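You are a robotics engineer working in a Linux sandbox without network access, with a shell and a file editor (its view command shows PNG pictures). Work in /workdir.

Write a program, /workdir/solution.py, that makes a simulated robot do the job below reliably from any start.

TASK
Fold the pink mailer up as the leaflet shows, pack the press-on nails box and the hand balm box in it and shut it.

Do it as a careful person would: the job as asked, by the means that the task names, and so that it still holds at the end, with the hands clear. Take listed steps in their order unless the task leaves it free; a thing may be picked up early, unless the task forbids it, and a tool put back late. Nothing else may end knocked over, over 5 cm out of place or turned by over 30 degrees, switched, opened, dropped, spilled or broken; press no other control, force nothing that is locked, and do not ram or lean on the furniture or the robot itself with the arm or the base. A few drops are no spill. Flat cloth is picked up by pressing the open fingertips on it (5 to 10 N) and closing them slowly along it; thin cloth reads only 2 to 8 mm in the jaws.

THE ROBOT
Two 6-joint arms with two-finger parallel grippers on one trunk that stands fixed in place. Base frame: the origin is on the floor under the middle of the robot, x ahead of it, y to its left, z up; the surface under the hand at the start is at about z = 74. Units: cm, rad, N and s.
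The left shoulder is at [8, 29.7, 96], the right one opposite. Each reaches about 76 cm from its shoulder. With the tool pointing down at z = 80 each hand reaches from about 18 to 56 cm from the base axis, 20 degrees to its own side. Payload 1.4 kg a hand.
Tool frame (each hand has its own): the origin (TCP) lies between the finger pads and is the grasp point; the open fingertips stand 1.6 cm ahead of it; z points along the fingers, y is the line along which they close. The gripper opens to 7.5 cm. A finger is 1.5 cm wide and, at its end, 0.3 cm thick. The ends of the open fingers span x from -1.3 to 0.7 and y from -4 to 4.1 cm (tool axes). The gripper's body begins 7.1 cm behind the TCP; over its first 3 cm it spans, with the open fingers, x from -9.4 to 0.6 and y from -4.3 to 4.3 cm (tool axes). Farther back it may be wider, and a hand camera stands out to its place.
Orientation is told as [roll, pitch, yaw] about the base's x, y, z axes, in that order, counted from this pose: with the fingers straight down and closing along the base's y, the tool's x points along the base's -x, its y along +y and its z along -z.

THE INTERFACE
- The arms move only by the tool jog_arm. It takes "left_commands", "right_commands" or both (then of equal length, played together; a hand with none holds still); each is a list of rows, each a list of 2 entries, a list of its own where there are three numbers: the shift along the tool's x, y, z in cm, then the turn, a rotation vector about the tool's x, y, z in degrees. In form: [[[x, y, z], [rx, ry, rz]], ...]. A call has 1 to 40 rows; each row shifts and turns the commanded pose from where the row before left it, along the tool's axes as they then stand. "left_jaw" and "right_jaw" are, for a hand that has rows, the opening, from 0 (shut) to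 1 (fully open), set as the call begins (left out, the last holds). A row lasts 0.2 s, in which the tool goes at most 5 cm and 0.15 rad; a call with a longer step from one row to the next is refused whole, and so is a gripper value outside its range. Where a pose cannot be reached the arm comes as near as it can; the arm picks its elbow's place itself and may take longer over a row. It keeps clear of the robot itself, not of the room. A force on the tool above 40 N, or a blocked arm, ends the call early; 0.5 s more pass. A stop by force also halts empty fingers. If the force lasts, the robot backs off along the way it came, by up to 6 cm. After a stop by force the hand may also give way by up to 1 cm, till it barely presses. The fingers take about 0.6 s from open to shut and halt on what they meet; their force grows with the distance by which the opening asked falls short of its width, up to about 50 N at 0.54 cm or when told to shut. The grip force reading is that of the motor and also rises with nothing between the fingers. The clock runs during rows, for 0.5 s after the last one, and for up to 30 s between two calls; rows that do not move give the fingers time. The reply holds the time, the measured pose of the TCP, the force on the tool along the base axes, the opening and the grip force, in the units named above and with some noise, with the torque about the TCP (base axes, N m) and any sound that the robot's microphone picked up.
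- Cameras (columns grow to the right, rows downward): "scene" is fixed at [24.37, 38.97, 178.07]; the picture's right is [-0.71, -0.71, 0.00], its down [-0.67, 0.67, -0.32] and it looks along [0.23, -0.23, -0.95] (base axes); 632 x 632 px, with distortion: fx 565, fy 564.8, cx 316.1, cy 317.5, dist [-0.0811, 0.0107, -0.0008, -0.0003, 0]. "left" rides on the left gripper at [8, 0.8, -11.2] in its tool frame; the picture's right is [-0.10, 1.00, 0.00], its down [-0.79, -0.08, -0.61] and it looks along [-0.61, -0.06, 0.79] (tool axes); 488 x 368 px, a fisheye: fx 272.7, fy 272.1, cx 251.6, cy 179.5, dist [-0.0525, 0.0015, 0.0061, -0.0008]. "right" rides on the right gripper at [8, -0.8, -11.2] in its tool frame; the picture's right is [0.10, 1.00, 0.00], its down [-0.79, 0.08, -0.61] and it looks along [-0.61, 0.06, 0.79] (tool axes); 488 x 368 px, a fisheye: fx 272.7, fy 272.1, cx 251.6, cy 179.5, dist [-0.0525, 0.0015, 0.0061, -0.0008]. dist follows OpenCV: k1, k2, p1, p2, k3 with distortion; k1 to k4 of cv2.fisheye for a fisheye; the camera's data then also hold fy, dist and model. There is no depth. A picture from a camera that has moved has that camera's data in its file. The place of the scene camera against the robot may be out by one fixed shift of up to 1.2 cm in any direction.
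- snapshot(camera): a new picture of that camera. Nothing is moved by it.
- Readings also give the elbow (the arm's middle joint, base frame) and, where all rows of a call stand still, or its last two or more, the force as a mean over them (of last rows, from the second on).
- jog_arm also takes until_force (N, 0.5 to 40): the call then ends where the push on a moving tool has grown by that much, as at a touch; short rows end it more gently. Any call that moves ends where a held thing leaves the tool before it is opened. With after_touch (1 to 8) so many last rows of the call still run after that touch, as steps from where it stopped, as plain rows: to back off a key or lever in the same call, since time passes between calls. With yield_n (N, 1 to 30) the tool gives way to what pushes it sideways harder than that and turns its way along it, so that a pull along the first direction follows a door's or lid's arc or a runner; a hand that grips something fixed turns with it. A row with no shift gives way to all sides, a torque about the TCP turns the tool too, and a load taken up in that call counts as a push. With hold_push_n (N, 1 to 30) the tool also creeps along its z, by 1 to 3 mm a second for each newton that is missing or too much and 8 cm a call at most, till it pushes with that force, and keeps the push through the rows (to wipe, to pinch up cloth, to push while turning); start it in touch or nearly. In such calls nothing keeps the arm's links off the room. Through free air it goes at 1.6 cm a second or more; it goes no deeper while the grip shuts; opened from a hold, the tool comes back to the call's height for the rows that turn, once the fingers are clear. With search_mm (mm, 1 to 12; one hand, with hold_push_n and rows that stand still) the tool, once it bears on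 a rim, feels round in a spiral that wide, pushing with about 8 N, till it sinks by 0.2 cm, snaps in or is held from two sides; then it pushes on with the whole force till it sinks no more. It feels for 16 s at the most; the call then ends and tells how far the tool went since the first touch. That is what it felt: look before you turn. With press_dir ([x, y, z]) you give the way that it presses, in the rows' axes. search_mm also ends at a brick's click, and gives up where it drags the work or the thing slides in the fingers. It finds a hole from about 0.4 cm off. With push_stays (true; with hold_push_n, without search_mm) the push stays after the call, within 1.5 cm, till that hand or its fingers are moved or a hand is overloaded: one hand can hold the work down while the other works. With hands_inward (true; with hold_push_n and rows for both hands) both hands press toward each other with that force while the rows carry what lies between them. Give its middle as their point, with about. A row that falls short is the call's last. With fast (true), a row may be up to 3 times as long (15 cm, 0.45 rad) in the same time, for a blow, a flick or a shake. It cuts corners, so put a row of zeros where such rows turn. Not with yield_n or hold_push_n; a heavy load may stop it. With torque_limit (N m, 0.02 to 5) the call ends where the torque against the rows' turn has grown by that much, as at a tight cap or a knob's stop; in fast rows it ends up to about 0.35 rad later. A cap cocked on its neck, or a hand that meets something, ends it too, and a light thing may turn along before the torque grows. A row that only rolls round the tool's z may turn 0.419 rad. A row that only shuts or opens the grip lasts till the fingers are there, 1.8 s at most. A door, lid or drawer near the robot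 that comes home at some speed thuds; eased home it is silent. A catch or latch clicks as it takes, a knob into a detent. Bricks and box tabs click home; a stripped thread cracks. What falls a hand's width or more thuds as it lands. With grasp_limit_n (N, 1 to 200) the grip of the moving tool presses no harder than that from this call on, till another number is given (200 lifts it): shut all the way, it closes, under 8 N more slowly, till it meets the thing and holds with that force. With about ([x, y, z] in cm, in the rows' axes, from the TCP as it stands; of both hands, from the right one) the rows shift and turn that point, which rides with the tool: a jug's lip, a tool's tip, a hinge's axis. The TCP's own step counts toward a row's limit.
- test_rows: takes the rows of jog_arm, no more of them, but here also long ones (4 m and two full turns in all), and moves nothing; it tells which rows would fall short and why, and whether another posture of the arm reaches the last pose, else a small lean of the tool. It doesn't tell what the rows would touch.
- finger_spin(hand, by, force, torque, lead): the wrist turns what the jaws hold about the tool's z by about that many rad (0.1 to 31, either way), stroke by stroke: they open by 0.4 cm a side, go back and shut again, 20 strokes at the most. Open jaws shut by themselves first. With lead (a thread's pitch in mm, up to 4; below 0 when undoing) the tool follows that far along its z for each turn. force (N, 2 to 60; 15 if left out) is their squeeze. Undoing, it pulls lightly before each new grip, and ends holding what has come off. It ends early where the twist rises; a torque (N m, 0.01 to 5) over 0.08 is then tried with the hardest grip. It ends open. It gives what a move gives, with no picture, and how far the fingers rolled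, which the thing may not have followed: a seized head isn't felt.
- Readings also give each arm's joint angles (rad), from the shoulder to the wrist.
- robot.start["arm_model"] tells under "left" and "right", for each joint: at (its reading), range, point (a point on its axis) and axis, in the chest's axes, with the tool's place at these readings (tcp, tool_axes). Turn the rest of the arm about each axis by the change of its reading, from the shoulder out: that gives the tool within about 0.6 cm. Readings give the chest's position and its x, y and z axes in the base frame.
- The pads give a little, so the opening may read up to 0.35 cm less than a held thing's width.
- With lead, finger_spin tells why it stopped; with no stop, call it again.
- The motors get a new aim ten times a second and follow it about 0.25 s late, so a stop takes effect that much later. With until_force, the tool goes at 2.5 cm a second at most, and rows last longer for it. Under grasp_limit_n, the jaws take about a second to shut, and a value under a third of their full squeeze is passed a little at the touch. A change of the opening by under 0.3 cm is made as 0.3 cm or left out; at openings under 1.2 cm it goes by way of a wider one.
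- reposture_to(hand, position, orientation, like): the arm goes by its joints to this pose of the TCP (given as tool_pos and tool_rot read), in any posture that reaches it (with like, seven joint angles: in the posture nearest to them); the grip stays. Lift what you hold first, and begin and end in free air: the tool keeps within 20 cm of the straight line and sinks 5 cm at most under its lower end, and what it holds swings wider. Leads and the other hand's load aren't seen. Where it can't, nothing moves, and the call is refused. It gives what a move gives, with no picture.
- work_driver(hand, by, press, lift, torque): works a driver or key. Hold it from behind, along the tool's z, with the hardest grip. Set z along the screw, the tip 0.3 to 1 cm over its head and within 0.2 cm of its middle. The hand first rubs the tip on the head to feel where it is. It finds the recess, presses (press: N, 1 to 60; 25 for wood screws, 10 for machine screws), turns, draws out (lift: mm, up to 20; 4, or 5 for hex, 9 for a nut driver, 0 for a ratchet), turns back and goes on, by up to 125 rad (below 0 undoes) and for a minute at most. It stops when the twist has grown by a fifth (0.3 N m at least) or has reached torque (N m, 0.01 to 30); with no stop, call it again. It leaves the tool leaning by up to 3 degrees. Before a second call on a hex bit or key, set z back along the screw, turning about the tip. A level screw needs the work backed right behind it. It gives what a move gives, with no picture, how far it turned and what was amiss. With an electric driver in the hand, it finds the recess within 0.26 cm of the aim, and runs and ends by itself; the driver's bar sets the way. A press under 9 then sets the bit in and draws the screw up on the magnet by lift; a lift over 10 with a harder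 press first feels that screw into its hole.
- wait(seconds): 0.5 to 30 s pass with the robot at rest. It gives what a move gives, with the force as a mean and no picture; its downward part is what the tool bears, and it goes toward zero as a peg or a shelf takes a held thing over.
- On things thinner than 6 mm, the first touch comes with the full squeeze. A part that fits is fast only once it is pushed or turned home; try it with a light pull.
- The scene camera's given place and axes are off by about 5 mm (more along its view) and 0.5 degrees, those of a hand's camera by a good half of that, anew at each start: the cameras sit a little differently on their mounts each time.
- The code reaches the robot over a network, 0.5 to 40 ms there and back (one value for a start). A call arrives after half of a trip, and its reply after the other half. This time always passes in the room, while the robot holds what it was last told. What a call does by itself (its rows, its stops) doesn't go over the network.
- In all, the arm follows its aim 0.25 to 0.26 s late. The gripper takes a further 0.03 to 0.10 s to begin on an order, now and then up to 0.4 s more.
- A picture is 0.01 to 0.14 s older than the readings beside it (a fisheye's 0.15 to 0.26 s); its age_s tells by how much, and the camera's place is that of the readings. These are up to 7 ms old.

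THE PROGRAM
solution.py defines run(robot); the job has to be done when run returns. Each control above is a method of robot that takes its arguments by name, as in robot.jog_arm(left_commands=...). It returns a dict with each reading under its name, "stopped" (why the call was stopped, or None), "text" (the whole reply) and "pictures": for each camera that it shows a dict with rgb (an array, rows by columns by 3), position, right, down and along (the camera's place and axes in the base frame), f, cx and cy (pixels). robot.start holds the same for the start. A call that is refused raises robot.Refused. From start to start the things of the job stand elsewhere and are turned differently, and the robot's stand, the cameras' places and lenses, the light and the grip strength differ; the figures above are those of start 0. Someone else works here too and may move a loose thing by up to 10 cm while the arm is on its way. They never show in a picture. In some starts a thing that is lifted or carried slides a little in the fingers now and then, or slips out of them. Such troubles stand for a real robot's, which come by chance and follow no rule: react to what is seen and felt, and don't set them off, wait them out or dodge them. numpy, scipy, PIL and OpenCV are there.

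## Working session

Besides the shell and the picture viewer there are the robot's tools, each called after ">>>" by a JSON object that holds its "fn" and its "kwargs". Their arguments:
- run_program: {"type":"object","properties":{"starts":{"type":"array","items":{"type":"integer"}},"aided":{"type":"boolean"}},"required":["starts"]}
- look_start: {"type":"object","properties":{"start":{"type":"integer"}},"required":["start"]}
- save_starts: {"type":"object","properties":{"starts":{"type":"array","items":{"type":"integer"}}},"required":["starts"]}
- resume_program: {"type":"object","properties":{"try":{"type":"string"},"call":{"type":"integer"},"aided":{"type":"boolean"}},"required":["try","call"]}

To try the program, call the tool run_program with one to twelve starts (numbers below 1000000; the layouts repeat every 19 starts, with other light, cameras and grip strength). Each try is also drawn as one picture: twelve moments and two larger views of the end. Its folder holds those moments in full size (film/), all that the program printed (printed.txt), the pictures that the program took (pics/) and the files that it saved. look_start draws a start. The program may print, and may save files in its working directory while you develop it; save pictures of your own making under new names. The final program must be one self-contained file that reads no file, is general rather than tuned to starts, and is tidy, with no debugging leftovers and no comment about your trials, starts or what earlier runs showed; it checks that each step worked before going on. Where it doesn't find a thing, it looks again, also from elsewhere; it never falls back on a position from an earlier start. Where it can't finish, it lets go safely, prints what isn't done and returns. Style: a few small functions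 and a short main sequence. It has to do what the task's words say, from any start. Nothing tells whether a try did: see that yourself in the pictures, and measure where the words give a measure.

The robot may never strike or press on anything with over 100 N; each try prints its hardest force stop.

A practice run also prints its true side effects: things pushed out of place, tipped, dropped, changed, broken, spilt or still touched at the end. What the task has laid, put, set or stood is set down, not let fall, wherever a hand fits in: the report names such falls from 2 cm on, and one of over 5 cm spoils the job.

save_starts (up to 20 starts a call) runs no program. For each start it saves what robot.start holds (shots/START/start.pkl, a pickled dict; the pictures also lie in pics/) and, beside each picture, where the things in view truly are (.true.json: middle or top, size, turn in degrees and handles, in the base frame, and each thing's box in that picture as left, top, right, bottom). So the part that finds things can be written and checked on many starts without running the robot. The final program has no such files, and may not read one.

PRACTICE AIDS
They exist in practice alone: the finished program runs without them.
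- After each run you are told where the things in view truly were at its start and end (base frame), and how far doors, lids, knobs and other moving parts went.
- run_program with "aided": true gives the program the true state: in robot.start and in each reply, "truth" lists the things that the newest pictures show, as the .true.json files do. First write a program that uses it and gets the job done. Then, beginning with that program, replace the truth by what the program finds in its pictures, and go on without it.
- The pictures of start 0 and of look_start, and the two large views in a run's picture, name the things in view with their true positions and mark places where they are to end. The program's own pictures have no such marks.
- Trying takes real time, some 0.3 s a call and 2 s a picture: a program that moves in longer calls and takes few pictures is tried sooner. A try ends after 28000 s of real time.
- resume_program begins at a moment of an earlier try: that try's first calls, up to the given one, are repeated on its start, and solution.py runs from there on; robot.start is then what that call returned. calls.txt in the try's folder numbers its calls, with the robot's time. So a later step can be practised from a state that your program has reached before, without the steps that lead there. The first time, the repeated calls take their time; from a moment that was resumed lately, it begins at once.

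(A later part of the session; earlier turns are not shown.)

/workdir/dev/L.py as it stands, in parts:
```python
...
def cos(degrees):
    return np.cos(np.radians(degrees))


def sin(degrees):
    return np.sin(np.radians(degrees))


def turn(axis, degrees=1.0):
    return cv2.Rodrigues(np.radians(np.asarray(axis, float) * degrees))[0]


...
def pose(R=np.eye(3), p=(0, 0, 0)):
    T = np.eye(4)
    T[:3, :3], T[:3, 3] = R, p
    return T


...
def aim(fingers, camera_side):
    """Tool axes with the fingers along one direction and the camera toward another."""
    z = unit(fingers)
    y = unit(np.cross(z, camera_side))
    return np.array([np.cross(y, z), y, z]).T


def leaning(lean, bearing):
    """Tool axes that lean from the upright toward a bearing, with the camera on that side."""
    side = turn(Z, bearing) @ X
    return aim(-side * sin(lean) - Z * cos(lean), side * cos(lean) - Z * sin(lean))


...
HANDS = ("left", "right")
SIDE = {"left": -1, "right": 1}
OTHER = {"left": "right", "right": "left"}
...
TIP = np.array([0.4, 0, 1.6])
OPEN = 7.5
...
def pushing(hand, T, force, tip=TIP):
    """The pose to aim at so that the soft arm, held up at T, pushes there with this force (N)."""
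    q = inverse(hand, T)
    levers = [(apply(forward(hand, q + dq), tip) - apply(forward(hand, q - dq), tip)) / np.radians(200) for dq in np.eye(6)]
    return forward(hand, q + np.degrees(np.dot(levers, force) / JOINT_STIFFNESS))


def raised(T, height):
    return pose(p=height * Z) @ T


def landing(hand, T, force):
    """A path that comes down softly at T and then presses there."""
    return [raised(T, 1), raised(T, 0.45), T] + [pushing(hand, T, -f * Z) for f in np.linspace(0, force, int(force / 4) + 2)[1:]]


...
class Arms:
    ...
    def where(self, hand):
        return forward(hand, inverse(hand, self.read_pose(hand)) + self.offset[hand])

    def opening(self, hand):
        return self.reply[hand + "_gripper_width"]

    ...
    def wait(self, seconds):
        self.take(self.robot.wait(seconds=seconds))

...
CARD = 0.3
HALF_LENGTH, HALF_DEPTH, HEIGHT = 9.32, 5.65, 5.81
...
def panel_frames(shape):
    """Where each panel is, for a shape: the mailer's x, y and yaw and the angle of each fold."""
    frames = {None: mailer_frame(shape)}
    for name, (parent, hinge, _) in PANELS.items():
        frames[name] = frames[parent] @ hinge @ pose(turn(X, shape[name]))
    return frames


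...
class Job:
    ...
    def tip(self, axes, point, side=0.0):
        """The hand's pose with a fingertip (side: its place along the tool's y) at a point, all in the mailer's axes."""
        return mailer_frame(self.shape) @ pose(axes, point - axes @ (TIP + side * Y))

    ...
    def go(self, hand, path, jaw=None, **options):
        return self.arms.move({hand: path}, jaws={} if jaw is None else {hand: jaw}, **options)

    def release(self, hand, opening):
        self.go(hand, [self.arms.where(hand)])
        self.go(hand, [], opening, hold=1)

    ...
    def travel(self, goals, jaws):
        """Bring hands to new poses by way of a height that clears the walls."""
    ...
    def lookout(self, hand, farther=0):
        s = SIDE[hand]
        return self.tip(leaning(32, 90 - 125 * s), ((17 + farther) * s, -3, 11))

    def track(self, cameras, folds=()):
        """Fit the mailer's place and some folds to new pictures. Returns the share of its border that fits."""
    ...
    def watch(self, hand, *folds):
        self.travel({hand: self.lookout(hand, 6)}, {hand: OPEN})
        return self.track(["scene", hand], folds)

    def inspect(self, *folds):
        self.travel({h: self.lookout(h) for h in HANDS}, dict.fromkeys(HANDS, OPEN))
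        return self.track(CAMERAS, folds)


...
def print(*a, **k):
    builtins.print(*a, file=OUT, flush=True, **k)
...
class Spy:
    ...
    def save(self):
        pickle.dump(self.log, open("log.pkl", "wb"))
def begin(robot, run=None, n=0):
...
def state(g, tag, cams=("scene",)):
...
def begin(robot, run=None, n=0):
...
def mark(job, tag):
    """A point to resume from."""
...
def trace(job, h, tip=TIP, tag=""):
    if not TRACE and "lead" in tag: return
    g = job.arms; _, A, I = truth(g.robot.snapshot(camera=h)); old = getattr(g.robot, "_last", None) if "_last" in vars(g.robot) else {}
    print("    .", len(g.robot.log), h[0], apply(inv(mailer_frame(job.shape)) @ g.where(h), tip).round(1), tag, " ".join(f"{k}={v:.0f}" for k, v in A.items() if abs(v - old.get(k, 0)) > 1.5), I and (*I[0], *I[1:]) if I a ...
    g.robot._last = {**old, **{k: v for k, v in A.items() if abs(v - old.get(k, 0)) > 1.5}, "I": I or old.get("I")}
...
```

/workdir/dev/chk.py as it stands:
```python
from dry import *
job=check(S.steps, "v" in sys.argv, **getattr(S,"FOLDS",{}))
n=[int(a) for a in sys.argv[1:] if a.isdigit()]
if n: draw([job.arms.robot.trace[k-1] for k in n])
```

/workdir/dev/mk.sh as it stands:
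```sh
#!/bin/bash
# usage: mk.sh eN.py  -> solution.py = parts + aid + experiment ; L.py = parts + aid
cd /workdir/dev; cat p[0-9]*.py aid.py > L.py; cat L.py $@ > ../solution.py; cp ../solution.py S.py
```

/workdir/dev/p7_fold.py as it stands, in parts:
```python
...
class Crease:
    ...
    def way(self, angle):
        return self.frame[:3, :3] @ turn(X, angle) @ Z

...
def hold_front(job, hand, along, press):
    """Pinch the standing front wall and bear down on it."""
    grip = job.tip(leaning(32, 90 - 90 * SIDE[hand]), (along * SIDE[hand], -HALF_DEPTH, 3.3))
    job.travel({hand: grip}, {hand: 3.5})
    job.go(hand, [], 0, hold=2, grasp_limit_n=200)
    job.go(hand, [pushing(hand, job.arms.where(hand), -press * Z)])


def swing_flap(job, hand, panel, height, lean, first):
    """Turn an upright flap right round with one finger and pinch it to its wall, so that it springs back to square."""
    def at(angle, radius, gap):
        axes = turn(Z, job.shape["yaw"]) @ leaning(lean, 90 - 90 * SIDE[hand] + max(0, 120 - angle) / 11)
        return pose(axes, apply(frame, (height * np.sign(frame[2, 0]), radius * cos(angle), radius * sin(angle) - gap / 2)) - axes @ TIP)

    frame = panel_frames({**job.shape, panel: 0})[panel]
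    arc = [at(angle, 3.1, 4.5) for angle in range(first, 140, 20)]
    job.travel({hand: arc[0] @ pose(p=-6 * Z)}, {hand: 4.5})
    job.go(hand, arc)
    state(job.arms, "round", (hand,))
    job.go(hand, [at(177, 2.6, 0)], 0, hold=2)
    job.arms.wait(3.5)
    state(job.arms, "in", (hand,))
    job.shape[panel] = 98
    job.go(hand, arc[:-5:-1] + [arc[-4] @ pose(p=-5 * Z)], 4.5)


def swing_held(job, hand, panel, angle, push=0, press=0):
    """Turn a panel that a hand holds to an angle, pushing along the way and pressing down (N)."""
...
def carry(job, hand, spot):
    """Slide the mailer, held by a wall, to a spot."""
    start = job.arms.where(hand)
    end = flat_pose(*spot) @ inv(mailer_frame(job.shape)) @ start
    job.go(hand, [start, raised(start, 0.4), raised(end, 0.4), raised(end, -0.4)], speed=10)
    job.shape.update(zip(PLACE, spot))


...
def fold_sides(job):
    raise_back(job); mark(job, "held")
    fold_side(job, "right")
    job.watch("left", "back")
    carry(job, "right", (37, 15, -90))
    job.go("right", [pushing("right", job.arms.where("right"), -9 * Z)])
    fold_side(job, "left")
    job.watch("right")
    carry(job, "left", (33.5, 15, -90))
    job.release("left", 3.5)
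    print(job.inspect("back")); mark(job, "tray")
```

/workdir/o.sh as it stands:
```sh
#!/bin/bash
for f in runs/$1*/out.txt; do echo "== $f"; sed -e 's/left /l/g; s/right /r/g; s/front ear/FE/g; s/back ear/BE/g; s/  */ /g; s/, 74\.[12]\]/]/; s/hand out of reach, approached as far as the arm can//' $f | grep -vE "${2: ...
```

>>> {"fn": "resume_program", "kwargs": {"try": "044_start0", "call": 328, "aided": true}}

```text
start 0: the program ran to its end; ended at 464 s after 70 calls; force stops 0; side effects: none; picture: runs/045_start0/film.png
truly, at the start (base frame, cm): pink mailer middle [34.7, 26.0, 74.1], turned -59.0 degrees; press-on nails box middle [57.0, -14.2, 75.6], turned 16.0 degrees; pink mailer inside top [35.0, 26.2, 74.3], turned -59.0 degrees; hand balm box middle [54.5, -5.2, 75.6], turned 16.0 degrees; guest towel middle [28.6, -39.0, 76.1], its own corners [[24.2, -34.2, 74.3], [30.2, -40.5, 74.6], [36.5, -49.0, 74.6], [33.8, -28.4, 74.5]], 35% lying open; pink mailer front wall middle [27.3, 21.7, 74.1], turned to 0.0 degrees (shut 90.0, open 0.0); pink mailer back wall middle [42.1, 30.4, 74.1], turned to -0.0 degrees (shut 90.0, open 0.0); pink mailer right outer wall middle [40.9, 15.5, 74.1], turned to -0.0 degrees (shut 90.0, open 0.0); pink mailer right front ear middle [33.3, 11.8, 74.1], turned to -0.0 degrees (shut 90.0, open 0.0); pink mailer right back ear middle [47.8, 20.4, 74.1], turned to 0.0 degrees (shut 90.0, open 0.0); pink mailer left outer wall middle [28.4, 36.6, 74.1], turned to -0.0 degrees (shut 90.0, open 0.0); pink mailer right wall top middle [42.6, 12.7, 74.1], turned to 0.0 degrees (shut 90.0, open 0.0); pink mailer left front ear middle [21.6, 31.6, 74.1], turned to -0.0 degrees (shut 90.0, open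 0.0); pink mailer left back ear middle [36.1, 40.2, 74.1], turned to 0.0 degrees (shut 90.0, open 0.0); pink mailer left wall top middle [26.8, 39.3, 74.1], turned to 0.0 degrees (shut 90.0, open 0.0); pink mailer right inner wall middle [44.2, 10.0, 74.1], turned to 0.0 degrees (shut 90.0, open 0.0)
truly, at the end (base frame, cm): pink mailer middle [33.9, 15.2, 74.1], turned -89.0 degrees; press-on nails box middle [34.0, 15.6, 75.1], turned 91.0 degrees; pink mailer inside top [34.3, 15.2, 74.3], turned -89.0 degrees; hand balm box middle [34.2, 15.6, 76.8], turned 91.0 degrees; pink mailer right wall top middle [34.0, 6.2, 80.0], turned to 81.6 degrees (shut 90.0, open 0.0); pink mailer left wall top middle [33.8, 24.2, 80.0], turned to 82.1 degrees (shut 90.0, open 0.0); pink mailer left lid wing middle [39.7, 25.6, 85.5], turned to -0.0 degrees (shut 90.0, open 0.0); pink mailer right lid wing middle [40.0, 5.0, 85.5], turned to -0.4 degrees (shut 90.0, open 0.0); pink mailer right outer wall middle [34.0, 5.9, 77.1], turned to 89.6 degrees (shut 90.0, open 0.0); pink mailer left outer wall middle [33.8, 24.6, 77.1], turned to 89.6 degrees (shut 90.0, open 0.0); pink mailer right inner wall middle [34.0, 6.6, 77.2], turned to 97.6 degrees (shut 90.0, open 0.0); pink mailer left inner wall middle [33.8, 23.8, 77.2], turned to 97.1 degrees (shut 90.0, open 0.0); pink mailer lid middle [39.9, 15.3, 85.4], turned to -1.5 degrees (shut 90.0, open 0.0); pink mailer front wall middle [28.2, 15.1, 77.0], turned to 89.4 degrees (shut 90.0, open 0.0); pink mailer tuck flap middle [40.3, 15.3, 93.5], turned to -0.8 degrees (shut 90.0, open 0.0); pink mailer back wall middle [39.6, 15.3, 77.1], turned to 89.0 degrees (shut 90.0, open 0.0)
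truly, parts that move: pink mailer front wall turns from 90 (shut) to 0 (open) degrees: 0 at the start, 0 to 89.5 on the way, 89.4 at the end; pink mailer back wall turns from 90 (shut) to 0 (open) degrees: -0 at the start, -0 to 89 on the way, 89 at the end; pink mailer right outer wall turns from 90 (shut) to 0 (open) degrees: -0 at the start, -0 to 90.5 on the way, 89.6 at the end; pink mailer right front ear turns from 90 (shut) to 0 (open) degrees: -0 at the start, -0 to 95.1 on the way, 89.8 at the end; pink mailer right back ear turns from 90 (shut) to 0 (open) degrees: 0 at the start, 0 to 0 on the way, 0 at the end; pink mailer left outer wall turns from 90 (shut) to 0 (open) degrees: -0 at the start, -0 to 91.1 on the way, 89.6 at the end; pink mailer right wall top turns from 90 (shut) to 0 (open) degrees: 0 at the start, 0 to 99.1 on the way, 81.6 at the end; pink mailer left front ear turns from 90 (shut) to 0 (open) degrees: -0 at the start, -0 to 109.1 on the way, 89.5 at the end
```

```bash
cd /workdir; ./o.sh 045 "^'" 200
```

```text
== runs/045_start0/out.txt
0.9470046082949308
@@ 345 t=406.2 tray | est 33.3 15.1 -89.6 Rt=90 B=90 | true ([33.9, 15.2], -89.0, 0) F=89 B=89 Ro=90 Lo=90 Rt=82 Lt=82 Ri=98 Li=97 LF=90 T=-1
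 box 352 scene purple 0.70 1.00 [ 56. -14.2 74.8] 15 | true ([57.0, -14.2, 75.6], 16.0, 0)
 box 356 rpurple 0.69 0.85 [ 56. -14.5 74.8] 15 | true ([57.0, -14.2, 75.6], 16.0, 0)
@@ 356 t=415.6 found | est 33.4 15.1 -89.6 B=90 Rt=90 | true ([33.9, 15.2], -89.0, 0) F=89 B=89 Ro=90 Lo=90 Rt=82 Lt=82 Ri=98 T=-1
 358 gripped 7.4 r goal [ 55.7 -14.6 76.7] err [-0.09 -0.21 -0.26] dq [-0.2 -0. 0.7 -0.6 0. 0.2] F [0.2, 0.0, 1.3] w 5.12
 363 down 7.0 r goal [33. 14.5 75.7] err [0.26 0.42 1.19] dq [-0.1 -1.3 -0.2 0.1 -0.3 -0.1] F [0.2, 0.7, 6.0] w 5.12
 box 371 rpurple 0.70 0.71 [33. 15.9 74.3] 91 | true ([34.0, 15.6, 75.1], 91.0, 0)
@@ 371 t=434.0 nails | est 33.3 15.2 -89.5 Rt=90 B=90 | true ([33.9, 15.2], -89.0, 0) F=89 B=89 Ro=90 Lo=90 Rt=82 Lt=82 Ri=98 Li=97 RF=90 LF=90 lid=-1 T=-1
 box 374 scene green 0.74 0.90 [53.4 -5.3 74.8] 16 | true ([54.5, -5.2, 75.6], 16.0, 0)
 box 378 rgreen 0.73 0.92 [53.5 -5.6 74.8] 15 | true ([54.5, -5.2, 75.6], 16.0, 0)
@@ 378 t=441.7 found | est 33.3 15.2 -89.5 Rt=90 | true ([33.9, 15.2], -89.0, 0) Ro=90 Lo=90 Rt=82 Lt=82 Ri=98 Li=97 LB=90 lid=-1 T=-1
 380 gripped 10.0 r goal [53.2 -5.6 76.7] err [ 0.01 -0.19 -0.29] dq [-0.1 0.1 0.5 -0.6 0.2 0.2] F [-3.4, -1.4, 0.1] w 3.92
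 385 down 10.2 r goal [33. 14.5 77.4] err [0.33 0.47 0.97] dq [-0. -1.2 0.3 -0.9 0.1 0. ] F [-1.3, -2.4, 2.7] w 3.92
 box 393 rgreen 0.75 0.91 [33.3 16.3 76. ] 91 | true ([34.2, 15.6, 76.8], 91.0, 0)
@@ 398 t=463.8 packed | est 33.5 15.0 -90.1 Rt=90 B=90 | true ([33.9, 15.2], -89.0, 0) F=89 B=89 Ro=90 Lo=90 Rt=82 Lt=82 Ri=98 Li=97 RF=90 LF=90 LB=90 lid=-2 T=-1
```

```bash
cd /workdir/dev
cat > p9_shut.py <<'E'


# ---------------------------------------------------------------- shutting

def bend_tuck(job, hand):
    """Take the tuck flap from the side and twist it over, no farther than needed: its spring holds the lid shut."""
    s = SIDE[hand]
    axes = aim(-s * X, -Y)
    grip = panel_frames(job.shape)["tuck"] @ pose(axes, (5.3 * s, 1.5, 0) - axes @ TIP)
    job.travel({hand: grip @ pose(p=-9 * Z)}, {hand: 4.5})
    job.go(hand, [grip])
    job.go(hand, [], 0, hold=3)
    state(job.arms, f"gripped {job.arms.opening(hand)}", (hand,))
    swing_held(job, hand, "tuck", 122)
    job.arms.wait(3)
    swing_held(job, hand, "tuck", 66)
    job.release(hand, 2.5)
    job.go(hand, [job.arms.where(hand) @ pose(p=-9 * Z), grip @ pose(p=-9 * Z)])


def fold_lid_flaps(job):
    for hand in HANDS:
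        hold_front(job, OTHER[hand], 2.5, 12)
        if hand == "left":
            bend_tuck(job, hand)
            print(job.watch(hand, "lid", "tuck")); mark(job, "tuck")
        swing_flap(job, hand, hand + " wing", 3.6, 72, -25)
        job.release(OTHER[hand], 3)
        print(job.inspect("lid", hand + " wing")); mark(job, "wing")


def pin_rim(job):
    """Hold the mailer down with the right hand's fingertips on its rim, clear of the lid's way."""
    def on_rim():
        return job.tip(turn(Y, 25) @ leaning(8, -90), (HALF_LENGTH - 0.25, 0.5, HEIGHT + 0.4))

    job.travel({"right": raised(on_rim(), 2.5)}, {"right": 0})
    job.arms.wait(0.5)
    print(job.track(["right"])); mark(job, "over rim")
    job.go("right", landing("right", on_rim(), 14))
    trace(job, "right", TIP, "pinned")


def close_lid(job):
    """Bring the lid down with the rear finger while the front one bends the tuck in behind the front wall."""
    def rear_tip(v, height, gap):
        return job.tip(leaning(28, 180), (-0.5, v - gap / 2, height + 0.1))

    def on_lid(angle):
        return rear_tip(HALF_DEPTH - 9.3 * sin(angle), HEIGHT + CARD + 9.3 * cos(angle), OPEN)

    first = job.shape["lid"] - 9
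    job.go("left", [raised(job.arms.where("left"), 12), raised(on_lid(first), 7)], OPEN)
    pin_rim(job)
    job.go("left", [on_lid(a) for a in np.linspace(first, 52, 7)], speed=10)
    trace(job, "left", TIP, "lid")
    for v, height, push in ((-0.8, 11.2, 0), (0.3, 9.8, 1.5), (1.6, 9.1, 3.5), (1.3, 8, 3.5), (0.9, 7.2, 3)):
        job.go("left", [job.push("left", rear_tip(v, height, 5.8), (0, push, -3))], 5.8, speed=6)
        trace(job, "left", TIP, f"{v - 2.9:.1f} {height}")
    job.go("left", [pushing("left", rear_tip(-3, 7.2, OPEN), -3 * Z)], OPEN, speed=6)
    trace(job, "left", TIP, "forward")
    job.shape.update(lid=90, tuck=90)
    job.travel({"right": job.lookout("right")}, {"right": OPEN})
    job.go("left", landing("left", rear_tip(-4, HEIGHT, OPEN), 10), hold=2)
    job.arms.wait(4)
    trace(job, "left", TIP, "home")
E
python3 - <<'E'
s=open('p7_fold.py').read()
s=s.replace("arc[0] @ pose(p=-6 * Z)","arc[0] @ pose(p=-(3 + 3.5 * cos(lean)) * Z)")
s=s.replace("-HALF_DEPTH, 3.3))","-HALF_DEPTH, 3.5))")
s=s.replace('''    carry(job, "right", (37, 15, -90))''','''    y = np.clip(job.shape["y"], 11, 15)
    carry(job, "right", (37, y, -90))''').replace("(33.5, 15, -90)","(33.5, y, -90)")
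open('p7_fold.py','w').write(s)
E
cat > e9.py <<'E'


TRACE = False
SPOTS = "efg"
FOLDS = dict(front=90, back=90, left_front_ear=90, right_front_ear=90, left_back_ear=90, right_back_ear=90, left_inner=90, right_inner=90, left_rim=90, right_rim=90, left_outer=90, right_outer=90)
def steps(job):
    print(job.inspect("lid"))
    fold_lid_flaps(job)
    close_lid(job)
    print(job.inspect("lid")); mark(job, "shut")


def run(robot):
    job = begin(robot, "045_start0", 398)
    try:
        steps(job)
    except Trouble as e:
        print("TROUBLE", e)
    finally:
        job.arms.robot.save()
E
./mk.sh e9.py; python3 chk.py
```

```text
#26 fold_lid_flaps:4>bend_tuck:5>travel:7(1) lJ6=-62.0e
#28 fold_lid_flaps:4>bend_tuck:5>travel:8(1) lJ6=-62.0e
#31 fold_lid_flaps:4>bend_tuck:6(1) lJ6=-62.0e
#35 fold_lid_flaps:4>bend_tuck:7(1) lJ6=-62.0e
#57 bend_tuck:9>swing_held:4(1) lJ6=-56.5e lJ4=-32.5f L>left wing:fing=1.2g21
#68 bend_tuck:11>swing_held:4(1) lJ4=-24.6f L>left wing:fing=1.0g0
#69 bend_tuck:12>release:1(1) lJ4=-24.6f
#71 bend_tuck:12>release:2(1) lJ4=-24.6f
#83 fold_lid_flaps:4>bend_tuck:13(1) lJ4=-40.9f lJ6=-62.0e
#92 fold_lid_flaps:5>watch:1>travel:7(1) lJ6=-48.1g
#101 fold_lid_flaps:6>swing_flap:8>travel:7(1) lJ6=-8.6g
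#103 fold_lid_flaps:6>swing_flap:8>travel:8(1) lJ6=-8.6g
#113 fold_lid_flaps:6>swing_flap:9(1) lJ6=-11.2g
#116 fold_lid_flaps:6>swing_flap:11(1) lJ6=-6.1g L>left wing:fing=2.4g2
#122 fold_lid_flaps:6>swing_flap:15(1) lJ6=-24.5g
#136 fold_lid_flaps:8>inspect:1>travel:7(1) lJ6=-10.4g
#174 fold_lid_flaps:6>swing_flap:11(2) R>right wing:fing=2.3g2
#234 steps:3>close_lid:14(1) L>tuck:fing=2.5g1 L>tuck:body=2.4g1 L>tuck:motor=-0.2g0
#250 steps:3>close_lid:16(1) L>tuck:fing=2.5g0 L>tuck:body=0.3g0
#271 steps:3>close_lid:20(1) plate=1.0g
time 101
```

```bash
cd /workdir && ls dev && cat dev/mk.sh && wc -l dev/p*.py && cat dev/p1_geo.py dev/p2_rig.py
```

```text
L.py
L0.py
S.py
aid.py
aid0.py
chk.py
dry.py
dv.py
e5.py
e6.py
e7.py
e8.py
e9.py
mk.sh
old
ov.py
p1_geo.py
p2_rig.py
p3_model.py
p4_see.py
p5_eyes.py
p6_job.py
p7_fold.py
p8_pack.py
p9_shut.py
robot_dev.py
sheet.py
t.py
t2.py
t3.py
t4.py
t5.py
t6.py
tb.py
#!/bin/bash
# usage: mk.sh eN.py  -> solution.py = parts + aid + experiment ; L.py = parts + aid
cd /workdir/dev; cat p[0-9]*.py aid.py > L.py; cat L.py $@ > ../solution.py; cp ../solution.py S.py
  138 dev/p1_geo.py
   89 dev/p2_rig.py
   74 dev/p3_model.py
  137 dev/p4_see.py
   74 dev/p5_eyes.py
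  152 dev/p6_job.py
  235 dev/p7_fold.py
  143 dev/p8_pack.py
   66 dev/p9_shut.py
 1108 total
import cv2
import numpy as np
from numpy.linalg import inv, norm
from scipy.ndimage import map_coordinates
from scipy.optimize import least_squares
from scipy.spatial.transform import Rotation

# ---------------------------------------------------------------- geometry

TABLE = 74.0
X, Y, Z = np.eye(3)
DOWN = np.diag([-1.0, 1.0, -1.0])


def unit(v):
    return np.asarray(v, float) / norm(v)


def cos(degrees):
    return np.cos(np.radians(degrees))


def sin(degrees):
    return np.sin(np.radians(degrees))


def turn(axis, degrees=1.0):
    return cv2.Rodrigues(np.radians(np.asarray(axis, float) * degrees))[0]


def turn_vector(R):
    return Rotation.from_matrix(R).as_rotvec(degrees=True)


def pose(R=np.eye(3), p=(0, 0, 0)):
    T = np.eye(4)
    T[:3, :3], T[:3, 3] = R, p
    return T


def flat_pose(x, y, yaw, z=TABLE):
    return pose(turn(Z, yaw), (x, y, z))


def apply(T, points):
    return np.asarray(points, float) @ T[:3, :3].T + T[:3, 3]


def between(A, B, t):
    return pose(A[:3, :3] @ turn(turn_vector(A[:3, :3].T @ B[:3, :3]), t), A[:3, 3] * (1 - t) + B[:3, 3] * t)


def aim(fingers, camera_side):
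    """Tool axes with the fingers along one direction and the camera toward another."""
    z = unit(fingers)
    y = unit(np.cross(z, camera_side))
    return np.array([np.cross(y, z), y, z]).T


def leaning(lean, bearing):
    """Tool axes that lean from the upright toward a bearing, with the camera on that side."""
    side = turn(Z, bearing) @ X
    return aim(-side * sin(lean) - Z * cos(lean), side * cos(lean) - Z * sin(lean))


# ---------------------------------------------------------------- arms

HANDS = ("left", "right")
SIDE = {"left": -1, "right": 1}
OTHER = {"left": "right", "right": "left"}
JOINT_LOW = np.degrees([-2.5, -1.536, 0.44, -1.536, 0.035, -2.059])
JOINT_HIGH = np.degrees([1.28, 2.059, 3.054, 1.536, 3.107, 2.059])
JOINT_LAG = np.array([0.25, 0.8, 0.6, 0.3, 0.28, 0.35])
JOINT_SAG = np.array([0, 0, 0.2, 0, 0, 0])
JOINT_STIFFNESS = np.array([80, 80, 80, 10, 10, 10])
UPPER_ARM, FOREARM, FOREARM_BEND = 26.4, np.hypot(24.5, 6.0), np.arctan2(6.0, 24.5)
WRIST_TO_TCP = np.array([4.4, 0, 16.63])
FLANGE = turn(Y, 90)
TIP = np.array([0.4, 0, 1.6])
OPEN = 7.5


def shoulder(hand):
    return np.array([6, -30 * SIDE[hand], 96.0])


def forward(hand, q):
    s = SIDE[hand]
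    R1 = turn(Z, s * q[0])
    R3 = R1 @ turn(Y, q[1] + q[2] - 90)
    R4 = R3 @ turn(Y, q[3])
    wrist = R1 @ [2 + UPPER_ARM * sin(q[1]), 0, UPPER_ARM * cos(q[1])] + R3 @ [24.5, 0, 6] + R4 @ [7.4, 0, 0]
    R = R4 @ turn(Z, s * (90 - q[4])) @ turn(X, s * q[5]) @ FLANGE
    return pose(R, shoulder(hand) + wrist + R @ WRIST_TO_TCP)


def inverse(hand, T):
    s = SIDE[hand]
    wrist = apply(T, -WRIST_TO_TCP) - shoulder(hand)
    yaw = np.arctan2(wrist[1], wrist[0])
    R = turn(Z, -np.degrees(yaw)) @ T[:3, :3] @ FLANGE.T
    pitch = np.arctan2(-R[0, 0], -R[2, 0]) + np.pi / 2
    swing, roll = np.arcsin(R[1, 0]), np.arctan2(-R[1, 2], R[1, 1])
    r, z = np.hypot(wrist[0], wrist[1]) - 2 - 7.4 * np.cos(pitch), wrist[2] + 7.4 * np.sin(pitch)
    elbow = np.arccos(np.clip((r * r + z * z - UPPER_ARM ** 2 - FOREARM ** 2) / (2 * UPPER_ARM * FOREARM), -1, 1))
    lift = np.arctan2(r, z) - np.arctan2(FOREARM * np.sin(elbow), UPPER_ARM + FOREARM * np.cos(elbow))
    elbow += FOREARM_BEND
    return np.degrees([s * yaw, lift, elbow, pitch + np.pi / 2 - lift - elbow, np.pi / 2 - s * swing, s * roll])


def joint_room(hand, T):
    """Degrees left to the nearest joint limit; below zero the pose is out of reach."""
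    q = inverse(hand, T)
    return min((q - JOINT_LOW).min(), (JOINT_HIGH - q).min())


def pushing(hand, T, force, tip=TIP):
    """The pose to aim at so that the soft arm, held up at T, pushes there with this force (N)."""
    q = inverse(hand, T)
    levers = [(apply(forward(hand, q + dq), tip) - apply(forward(hand, q - dq), tip)) / np.radians(200) for dq in np.eye(6)]
    return forward(hand, q + np.degrees(np.dot(levers, force) / JOINT_STIFFNESS))


def raised(T, height):
    return pose(p=height * Z) @ T


def landing(hand, T, force):
    """A path that comes down softly at T and then presses there."""
    return [raised(T, 1), raised(T, 0.45), T] + [pushing(hand, T, -f * Z) for f in np.linspace(0, force, int(force / 4) + 2)[1:]]


def reaching(hand, point, least=0):
    """The pose with the fingertips at a point, leaning toward the shoulder as far as the reach asks for."""
    out = (point - shoulder(hand)) * [1, 1, 0]
    lean = np.clip(2 * (norm(out) - 42), least, 45)
    axes = aim(unit(out) * sin(lean) - Z * cos(lean), -out)
    return pose(axes, point - axes @ TIP)


class Trouble(Exception):
    """A step cannot be finished."""


class Arms:
    """Moves both hands along true poses, making up for joint friction and joint offsets."""

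    def __init__(self, robot):
        self.robot, self.reply = robot, robot.start
        self.offset = {h: np.zeros(6) for h in HANDS}
        self.drive = {h: np.zeros(6) for h in HANDS}
        self.sent = {h: self.read_pose(h) for h in HANDS}
        self.goal = dict(self.sent)
        self.heard = ""

    def read_pose(self, hand):
        R = Rotation.from_euler("xyz", self.reply[hand + "_tool_rot"]).as_matrix() @ DOWN
        return pose(R, self.reply[hand + "_tool_pos"])

    def where(self, hand):
        return forward(hand, inverse(hand, self.read_pose(hand)) + self.offset[hand])

    def opening(self, hand):
        return self.reply[hand + "_gripper_width"]

    def squeeze(self, hand):
        return self.reply[hand + "_finger_force"]

    def set_offsets(self, offsets):
        for hand, offset in offsets.items():
            self.goal[hand] = forward(hand, inverse(hand, self.goal[hand]) + offset - self.offset[hand])
            self.offset[hand] = offset

    def take(self, reply):
        self.reply = reply
        self.heard += reply["text"]

    def wait(self, seconds):
        self.take(self.robot.wait(seconds=seconds))

    def reposture(self, hand, T):
        rpy = Rotation.from_matrix(T[:3, :3] @ DOWN).as_euler("xyz")
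        self.take(self.robot.reposture_to(hand=hand, position=T[:3, 3].tolist(), orientation=rpy.tolist()))
        self.sent[hand] = self.goal[hand] = T

    def command(self, hand, T):
        """The pose to ask for so that the hand, coming from its last goal, stops at T."""
        q = inverse(hand, T)
        self.drive[hand] = np.clip(self.drive[hand] + (q - inverse(hand, self.goal[hand])) / 0.3, -1, 1)
        self.goal[hand] = T
        return forward(hand, q - self.offset[hand] + JOINT_LAG * self.drive[hand] - JOINT_SAG)

    def row(self, hand, T):
        T = self.command(hand, T)
        step = inv(self.sent[hand]) @ T
        share = min(1, 4.9 / (norm(step[:3, 3]) + 1e-9), 8.5 / (norm(turn_vector(step[:3, :3])) + 1e-9))
        step = between(np.eye(4), step, share)
        self.sent[hand] = self.sent[hand] @ step
        return [step[:3, 3].tolist(), turn_vector(step[:3, :3]).tolist()]

    def move(self, paths, speed=18.0, jaws=None, hold=0, **options):
        """Run each hand through its list of poses (cm/s); jaws gives openings in cm. False if cut short."""
        points = {}
        for hand, path in paths.items():
            points[hand] = []
            for A, B in zip([self.goal[hand]] + path, path or [self.goal[hand]]):
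                step = inv(A) @ B
                n = int(max(norm(step[:3, 3]) * 5 / speed, norm(turn_vector(step[:3, :3])) / 7.5)) + 1
                points[hand] += [between(A, B, (k + 1) / n) for k in range(n)]
        count = max(map(len, points.values()), default=0) + hold
        options.update({h + "_jaw": width / 7.5 for h, width in (jaws or {}).items()})
        for first in range(0, count, 40):
            rows = {h + "_commands": [self.row(h, p[min(k, len(p) - 1)]) for k in range(first, min(first + 40, count))]
                    for h, p in points.items()}
            self.take(self.robot.jog_arm(**rows, **options))
            if self.reply["stopped"] or "out of reach" in self.reply["text"]:
                self.rest(HANDS if self.reply["stopped"] else paths)
                return False
        return True

    def rest(self, hands):
        """After a call that was cut short, aim the hands at where they are."""
        stopped = self.reply["stopped"]
        for hand in hands:
            if not stopped:
                self.reposture(hand, self.read_pose(hand))
            self.sent[hand], self.goal[hand] = self.read_pose(hand), self.where(hand)
```

```bash
cd /workdir && cat dev/p3_model.py dev/p4_see.py dev/p5_eyes.py
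```

```text
# ---------------------------------------------------------------- the mailer's die cut
# Mailer axes: x to its right, y toward its lid, z up; the origin is under the middle of its floor.

CARD = 0.3
HALF_LENGTH, HALF_DEPTH, HEIGHT = 9.32, 5.65, 5.81
EAR_HINGE, EAR_LENGTH = 8.98, 5.17
RIM, INNER = 0.67, 5.6
WING_HINGE, LID, TUCK = 8.2, 11.0, 5.1
EAR_OUTLINE = [(0.35, 0), (0.35, 4.77), (0.75, EAR_LENGTH), (4.18, EAR_LENGTH), (5.47, 2.62), (5.62, 0)]
WING_OUTLINE = [(0.26, 0), (0.7, 1.3), (1.5, 2.4), (2.55, 3.3), (5, 4.8), (8.65, 4.8), (10.34, 0)]


def die_cut():
    """Each panel's parent, hinge frame in that parent, and outline (along the hinge, away from it)."""
    def mirrored(*half):
        return np.vstack([half, np.array(half)[::-1] * [-1, 1]])

    def strip(half, depth):
        return mirrored((half, 0), (half, depth))

    def end_flap(parent, end, hinge, outline):
        return parent, flat_pose(end * hinge, 0, -90 * end, 0), np.array(outline) * [-end, 1]

    panels = {"floor": (None, flat_pose(0, 0, 0, CARD / 2), strip(HALF_LENGTH, 2 * HALF_DEPTH) - [0, HALF_DEPTH]),
              "front": ("floor", flat_pose(0, -HALF_DEPTH, 180, 0), strip(EAR_HINGE, 5.75)),
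              "back": ("floor", flat_pose(0, HALF_DEPTH, 0, 0), strip(EAR_HINGE, HEIGHT)),
              "lid": ("back", flat_pose(0, HEIGHT, 0, 0), strip(WING_HINGE, LID)),
              "tuck": ("lid", flat_pose(0, LID, 0, 0), mirrored((7.7, 0), (7.7, 3.2), (7.1, 4.5), (5.8, TUCK)))}
    for side, s in SIDE.items():
        panels[side + " outer"] = "floor", flat_pose(s * HALF_LENGTH, 0, -90 * s, 0), strip(5.82, HEIGHT)
        panels[side + " rim"] = side + " outer", flat_pose(0, HEIGHT, 0, 0), strip(5.38, RIM)
        panels[side + " inner"] = side + " rim", flat_pose(0, RIM, 0, 0), mirrored((5.38, 0), (5.15, INNER))
        panels[side + " front ear"] = end_flap("front", -s, EAR_HINGE, EAR_OUTLINE)
        panels[side + " back ear"] = end_flap("back", s, EAR_HINGE, EAR_OUTLINE)
        panels[side + " wing"] = end_flap("lid", s, WING_HINGE, WING_OUTLINE)
    return panels


PANELS = die_cut()
FLAT = dict.fromkeys(PANELS, 0.0)
PLACE = ("x", "y", "yaw")


def mailer_frame(shape):
    return flat_pose(*(shape[k] for k in PLACE))


def changed(shape, keys, amounts):
    return {**shape, **{k: shape[k] + a for k, a in zip(keys, amounts)}}


def panel_frames(shape):
    """Where each panel is, for a shape: the mailer's x, y and yaw and the angle of each fold."""
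    frames = {None: mailer_frame(shape)}
    for name, (parent, hinge, _) in PANELS.items():
        frames[name] = frames[parent] @ hinge @ pose(turn(X, shape[name]))
    return frames


def along_outline(outline):
    corners = np.c_[outline, np.zeros(len(outline))]
    return np.vstack([np.linspace(a, b, int(norm(b - a) / 0.6) + 1, endpoint=False)
                      for a, b in zip(corners, np.roll(corners, -1, 0))])


EDGES = {name: along_outline(panel[2]) for name, panel in PANELS.items()}


def mailer_faces(shape, eye):
    """Points round the face of each panel that is turned toward the eye."""
    frames = panel_frames(shape)
    return [apply(frames[n], e + Z * CARD / 2 * np.sign((eye - frames[n][:3, 3]) @ frames[n][:3, 2])) for n, e in EDGES.items()]


# ---------------------------------------------------------------- pictures

COLOURS = {"grey": (0.03, -0.05), "wood": (0.16, -0.29), "pink": (0.3, -0.01), "red": (0.9, 0.05),
           "purple": (0.25, 0.3), "green": (-0.25, -0.18), "teal": (-0.45, 0.05), "blue": (-0.3, 0.4)}
CELL = 0.4
GRID = np.stack(np.meshgrid(np.arange(-10, 100, CELL), np.arange(-70, 80, CELL), 0), -1)[:, :, 0]


def cells(points):
    return (np.asarray(points)[..., :2] - GRID[0, 0, :2]) / CELL


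def best_match(evidence, outlines_at, yaws):
    """Slide and turn a figure over a map of evidence. Returns the share of it that is borne out, its x, y and yaw."""
    found = []
    for yaw in yaws:
        outlines = [outline[:, :2] / CELL for outline in outlines_at(yaw)]
        low, high = np.vstack(outlines).min(0), np.vstack(outlines).max(0)
        figure = np.zeros((high - low + 2).astype(int)[::-1], np.float32)
        for outline in outlines:
            cv2.fillPoly(figure, [np.round(outline - low).astype(np.int32)], 1)
        _, score, _, corner = cv2.minMaxLoc(cv2.matchTemplate(evidence, figure / figure.sum(), cv2.TM_CCORR))
        found.append((score, *((corner - low) * CELL + GRID[0, 0, :2]), yaw))
    return max(found)


def colour_masks(rgb, level):
    """Sort the pixels by hue (log red and log blue over green), allowing for the camera's colour cast."""
    hue = level[..., [0, 2]] - level[..., [1]]
    lit, known = rgb.max(2) > 45, np.array(list(COLOURS.values()), np.float32)
    for _ in range(2):
        label = np.argmin([((hue - c) ** 2).sum(2) for c in known], 0)
        casts = [np.median(hue[lit & (label == k)] - known[k], 0) for k in range(3) if (lit & (label == k)).sum() > 2000]
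        hue = hue - np.sum(casts, 0) / 3
    return {name: np.where(lit, label, 0) == k for k, name in enumerate(COLOURS)}


def opened(mask, size):
    return cv2.morphologyEx(mask.astype(np.uint8), cv2.MORPH_OPEN, np.ones((size, size), np.uint8)) > 0


def distance_to(mask):
    return cv2.distanceTransform((~mask).astype(np.uint8), cv2.DIST_L2, cv2.DIST_MASK_PRECISE)


def sample(image, pixels):
    return map_coordinates(image, [pixels[..., 1], pixels[..., 0]], output=float, order=1, mode="nearest")


def largest(mask):
    _, labels, stats, _ = cv2.connectedComponentsWithStats(mask.astype(np.uint8))
    return labels == 1 + np.argmax(np.r_[stats[1:, cv2.CC_STAT_AREA], 0])


def camera_frame(picture):
    axes = np.array([picture[k] for k in ("right", "down", "along")]).T
    return pose(Rotation.from_matrix(axes).as_matrix(), picture["position"])


class View:
    """One picture, its colours and its camera."""

    def __init__(self, picture):
        self.picture = picture
        self.frame = camera_frame(picture)
        level = np.log(cv2.GaussianBlur(picture["rgb"].astype(np.float32), (0, 0), 0.8) + 8)
        self.masks = colour_masks(picture["rgb"], level)
        self.masks["wood"] &= level[..., 0] > np.percentile(level[..., 0], 85) - 0.7
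        bright = np.median(level[..., 1][self.masks["wood"] | self.masks["pink"]])
        self.masks["white"] = self.masks["grey"] & (level[..., 2] > bright - 0.05)
        self.masks["black"] = self.masks["grey"] & (level[..., 1] < bright - 1.0)
        self.gradient = np.hypot(cv2.Sobel(level[..., 1], -1, 1, 0), cv2.Sobel(level[..., 1], -1, 0, 1))

    def pixels(self, points, frame=None):
        p, k = self.picture, self.picture["dist"]
        x, y, z = np.moveaxis(apply(inv(self.frame if frame is None else frame), points), -1, 0)
        r = np.hypot(x, y) + 1e-9
        t = np.arctan2(r, z) if p["model"] == "fisheye" else r / z
        scale = t * np.polyval([*(k if p["model"] == "fisheye" else k[:2])[::-1], 1], np.minimum(t * t, 2.5)) / r
        return np.stack([x * scale * p["f"] + p["cx"], y * scale * p["fy"] + p["cy"]], -1)

    def from_above(self, image, z=TABLE):
        """The image laid out over the cells of GRID, as if all that it shows were at height z."""
        pixels = self.pixels(GRID + z * Z).astype(np.float32)
        return cv2.remap(image.astype(np.float32), pixels, None, cv2.INTER_LINEAR)

    def draw(self, faces, frame=None, line=cv2.FILLED):
        image = np.zeros(self.picture["rgb"].shape[:2], np.uint8)
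        for face in faces:
            cv2.drawContours(image, [np.round(self.pixels(face, frame)).astype(np.int32)], 0, 1, line)
        return image > 0


class Outline:
    """The border of one colour in a view, as a signed distance, and where nothing hides that border."""

    def __init__(self, view, inside, outside):
        self.view, self.inside = view, opened(inside, 3)
        hidden = np.pad(opened(~self.inside & ~opened(outside, 3), 5)[1:-1, 1:-1], 1, constant_values=True)
        self.outside = ~self.inside & ~hidden
        self.distance = cv2.GaussianBlur(np.minimum(distance_to(self.inside), 99) - np.minimum(distance_to(self.outside), 99), (0, 0), 1)
        self.clear = distance_to(hidden)
        self.contrast = np.clip(view.gradient - 0.15, 0, 0.5) * (self.distance < 3)

    def visible_border(self, faces, frame):
        pixels = self.view.pixels(np.vstack(faces), frame)
        drawn = ~opened(~self.view.draw(faces, frame), 5)
        return (sample(distance_to(~drawn), pixels) < 2) & (sample(self.clear, pixels) > 3)

    def agreement(self, faces):
        """How well faces cover the colour and their edges the contrasts in it."""
        drawn, edges = self.view.draw(faces), self.view.draw(faces, line=3)
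        return self.contrast[edges].sum() + (self.inside[drawn].sum() - self.outside[drawn].sum()) / 30


def card_outline(view):
    return Outline(view, view.masks["pink"], view.masks["wood"])


def fit(outlines, scene_of, spread):
    """Fit numbers (each zero, give or take its spread) so that scene_of(numbers), a list of (faces, camera frame),
    lies on the outlines. Returns the numbers and how far each border point still misses, in pixels."""
    def misses(numbers):
        return np.concatenate([sample(o.distance, o.view.pixels(np.vstack(faces)[pick], frame))
                               for o, pick, (faces, frame) in zip(outlines, picks, scene_of(numbers))])

    spread, z = np.asarray(spread, float), np.zeros(len(spread))
    for tolerance in (12, 6, 3, 1.5, 1.5):
        picks = [o.visible_border(*seen) for o, seen in zip(outlines, scene_of(z * spread))]
        z = least_squares(lambda z: np.r_[soften(misses(z * spread), tolerance), 3 * z], z, max_nfev=8).x
    return z * spread, np.abs(misses(z * spread))


def soften(misses, tolerance):
    return np.sign(misses) * tolerance * np.sqrt(np.log1p((misses / tolerance) ** 2))


def nudged(T, numbers):
    """T turned about its own origin by three numbers and shifted by three more."""
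    return pose(turn(numbers[:3]) @ T[:3, :3], T[:3, 3] + numbers[3:6])


def fingertip_shift(view, tool):
    """How far a hand's camera sits from its given place (tool axes), judged by the open fingertips."""
    tips, seen = np.array([[0.6, -3.98, 1.6], [0.6, 3.98, 1.6]]), []
    for x, y in view.pixels(apply(tool, tips)).astype(int):
        patch = cv2.GaussianBlur(view.picture["rgb"][y - 25:y + 35, x - 35:x + 35, 0], (0, 0), 0.8)
        patch = cv2.resize(patch, None, fx=4, fy=4, interpolation=cv2.INTER_CUBIC)
        rows, columns = np.nonzero(largest(opened(patch <= np.percentile(patch, [5, 60]) @ [0.6, 0.4], 9)))
        seen.append([x - 35 + (columns[rows < rows.min() + 8].mean() - 1.5) / 4, y - 25 + (rows.min() - 1.5) / 4])
    return least_squares(lambda shift: (view.pixels(apply(tool, tips - shift)) - seen).ravel(), np.zeros(3)).x


class Eyes:
    """The three cameras, with what has been learnt about their true places."""

    def __init__(self, robot, arms):
        self.robot, self.arms = robot, arms
        self.mount = {h: inv(arms.read_pose(h)) @ camera_frame(robot.start["pictures"][h]) for h in HANDS}
        self.shift = {h: np.zeros(3) for h in HANDS}
        self.scene_error = np.zeros(6)

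    def raw(self, camera):
        return View(self.robot.snapshot(camera=camera)["pictures"][camera])

    def look(self, camera):
        view = self.raw(camera)
        if camera == "scene":
            view.frame = nudged(view.frame, self.scene_error)
        else:
            q = inverse(camera, view.frame @ inv(self.mount[camera])) + self.arms.offset[camera]
            view.frame = forward(camera, q) @ pose(p=self.shift[camera]) @ self.mount[camera]
        return view

    def sightings(self, hand, views, shape):
        """For each usable view of the flat blank: the joint readings and the hand's true pose."""
        tools = [view.frame @ inv(self.mount[hand]) for view in views]
        self.shift[hand] = np.clip(np.median(list(map(fingertip_shift, views, tools)), 0), -0.7, 0.7)
        mount, found = pose(p=self.shift[hand]) @ self.mount[hand], []
        for view, tool in zip(views, tools):
            faces = mailer_faces(shape, view.frame[:3, 3])
            error, misses = fit([card_outline(view)], lambda e: [(faces, nudged(tool, e) @ mount)], [4, 4, 4, 1.5, 1.5, 1])
            if (misses < 1.5).sum() > max(80, 0.7 * len(misses)):
                found.append((inverse(hand, tool), nudged(tool, error)))
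        return found

    def calibrate(self, views, shape):
        """Learn the joint offsets and the scene camera's error from the flat blank. False if it was not seen well."""
        seen = {hand: self.sightings(hand, views[hand], shape) for hand in views}
        if any(len(seen[hand]) < len(views[hand]) for hand in views):
            return False

        def errors(numbers):
            moved = mailer_frame(changed(shape, PLACE, numbers[:3])) @ inv(mailer_frame(shape))
            parts = [numbers[:3]]
            for hand, offset in zip(seen, numbers[3:].reshape(-1, 6)):
                parts.append(offset / [0.7, 1.2, 1.5, 3, 1.5, 4])
                for q, tool in seen[hand]:
                    miss = inv(forward(hand, q + offset)) @ moved @ tool
                    parts += [turn_vector(miss[:3, :3]) / 0.3, miss[:3, 3] / 0.1]
            return np.concatenate(parts)

        numbers = least_squares(errors, np.zeros(3 + 6 * len(seen))).x
        self.arms.set_offsets(dict(zip(seen, numbers[3:].reshape(-1, 6))))
        shape.update(changed(shape, PLACE, numbers[:3]))
        view = self.raw("scene")
        faces = mailer_faces(shape, view.frame[:3, 3])
        self.scene_error = fit([card_outline(view)], lambda e: [(faces, nudged(view.frame, e))], [0.5] * 3 + [0.8] * 3)[0]
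        return True
```

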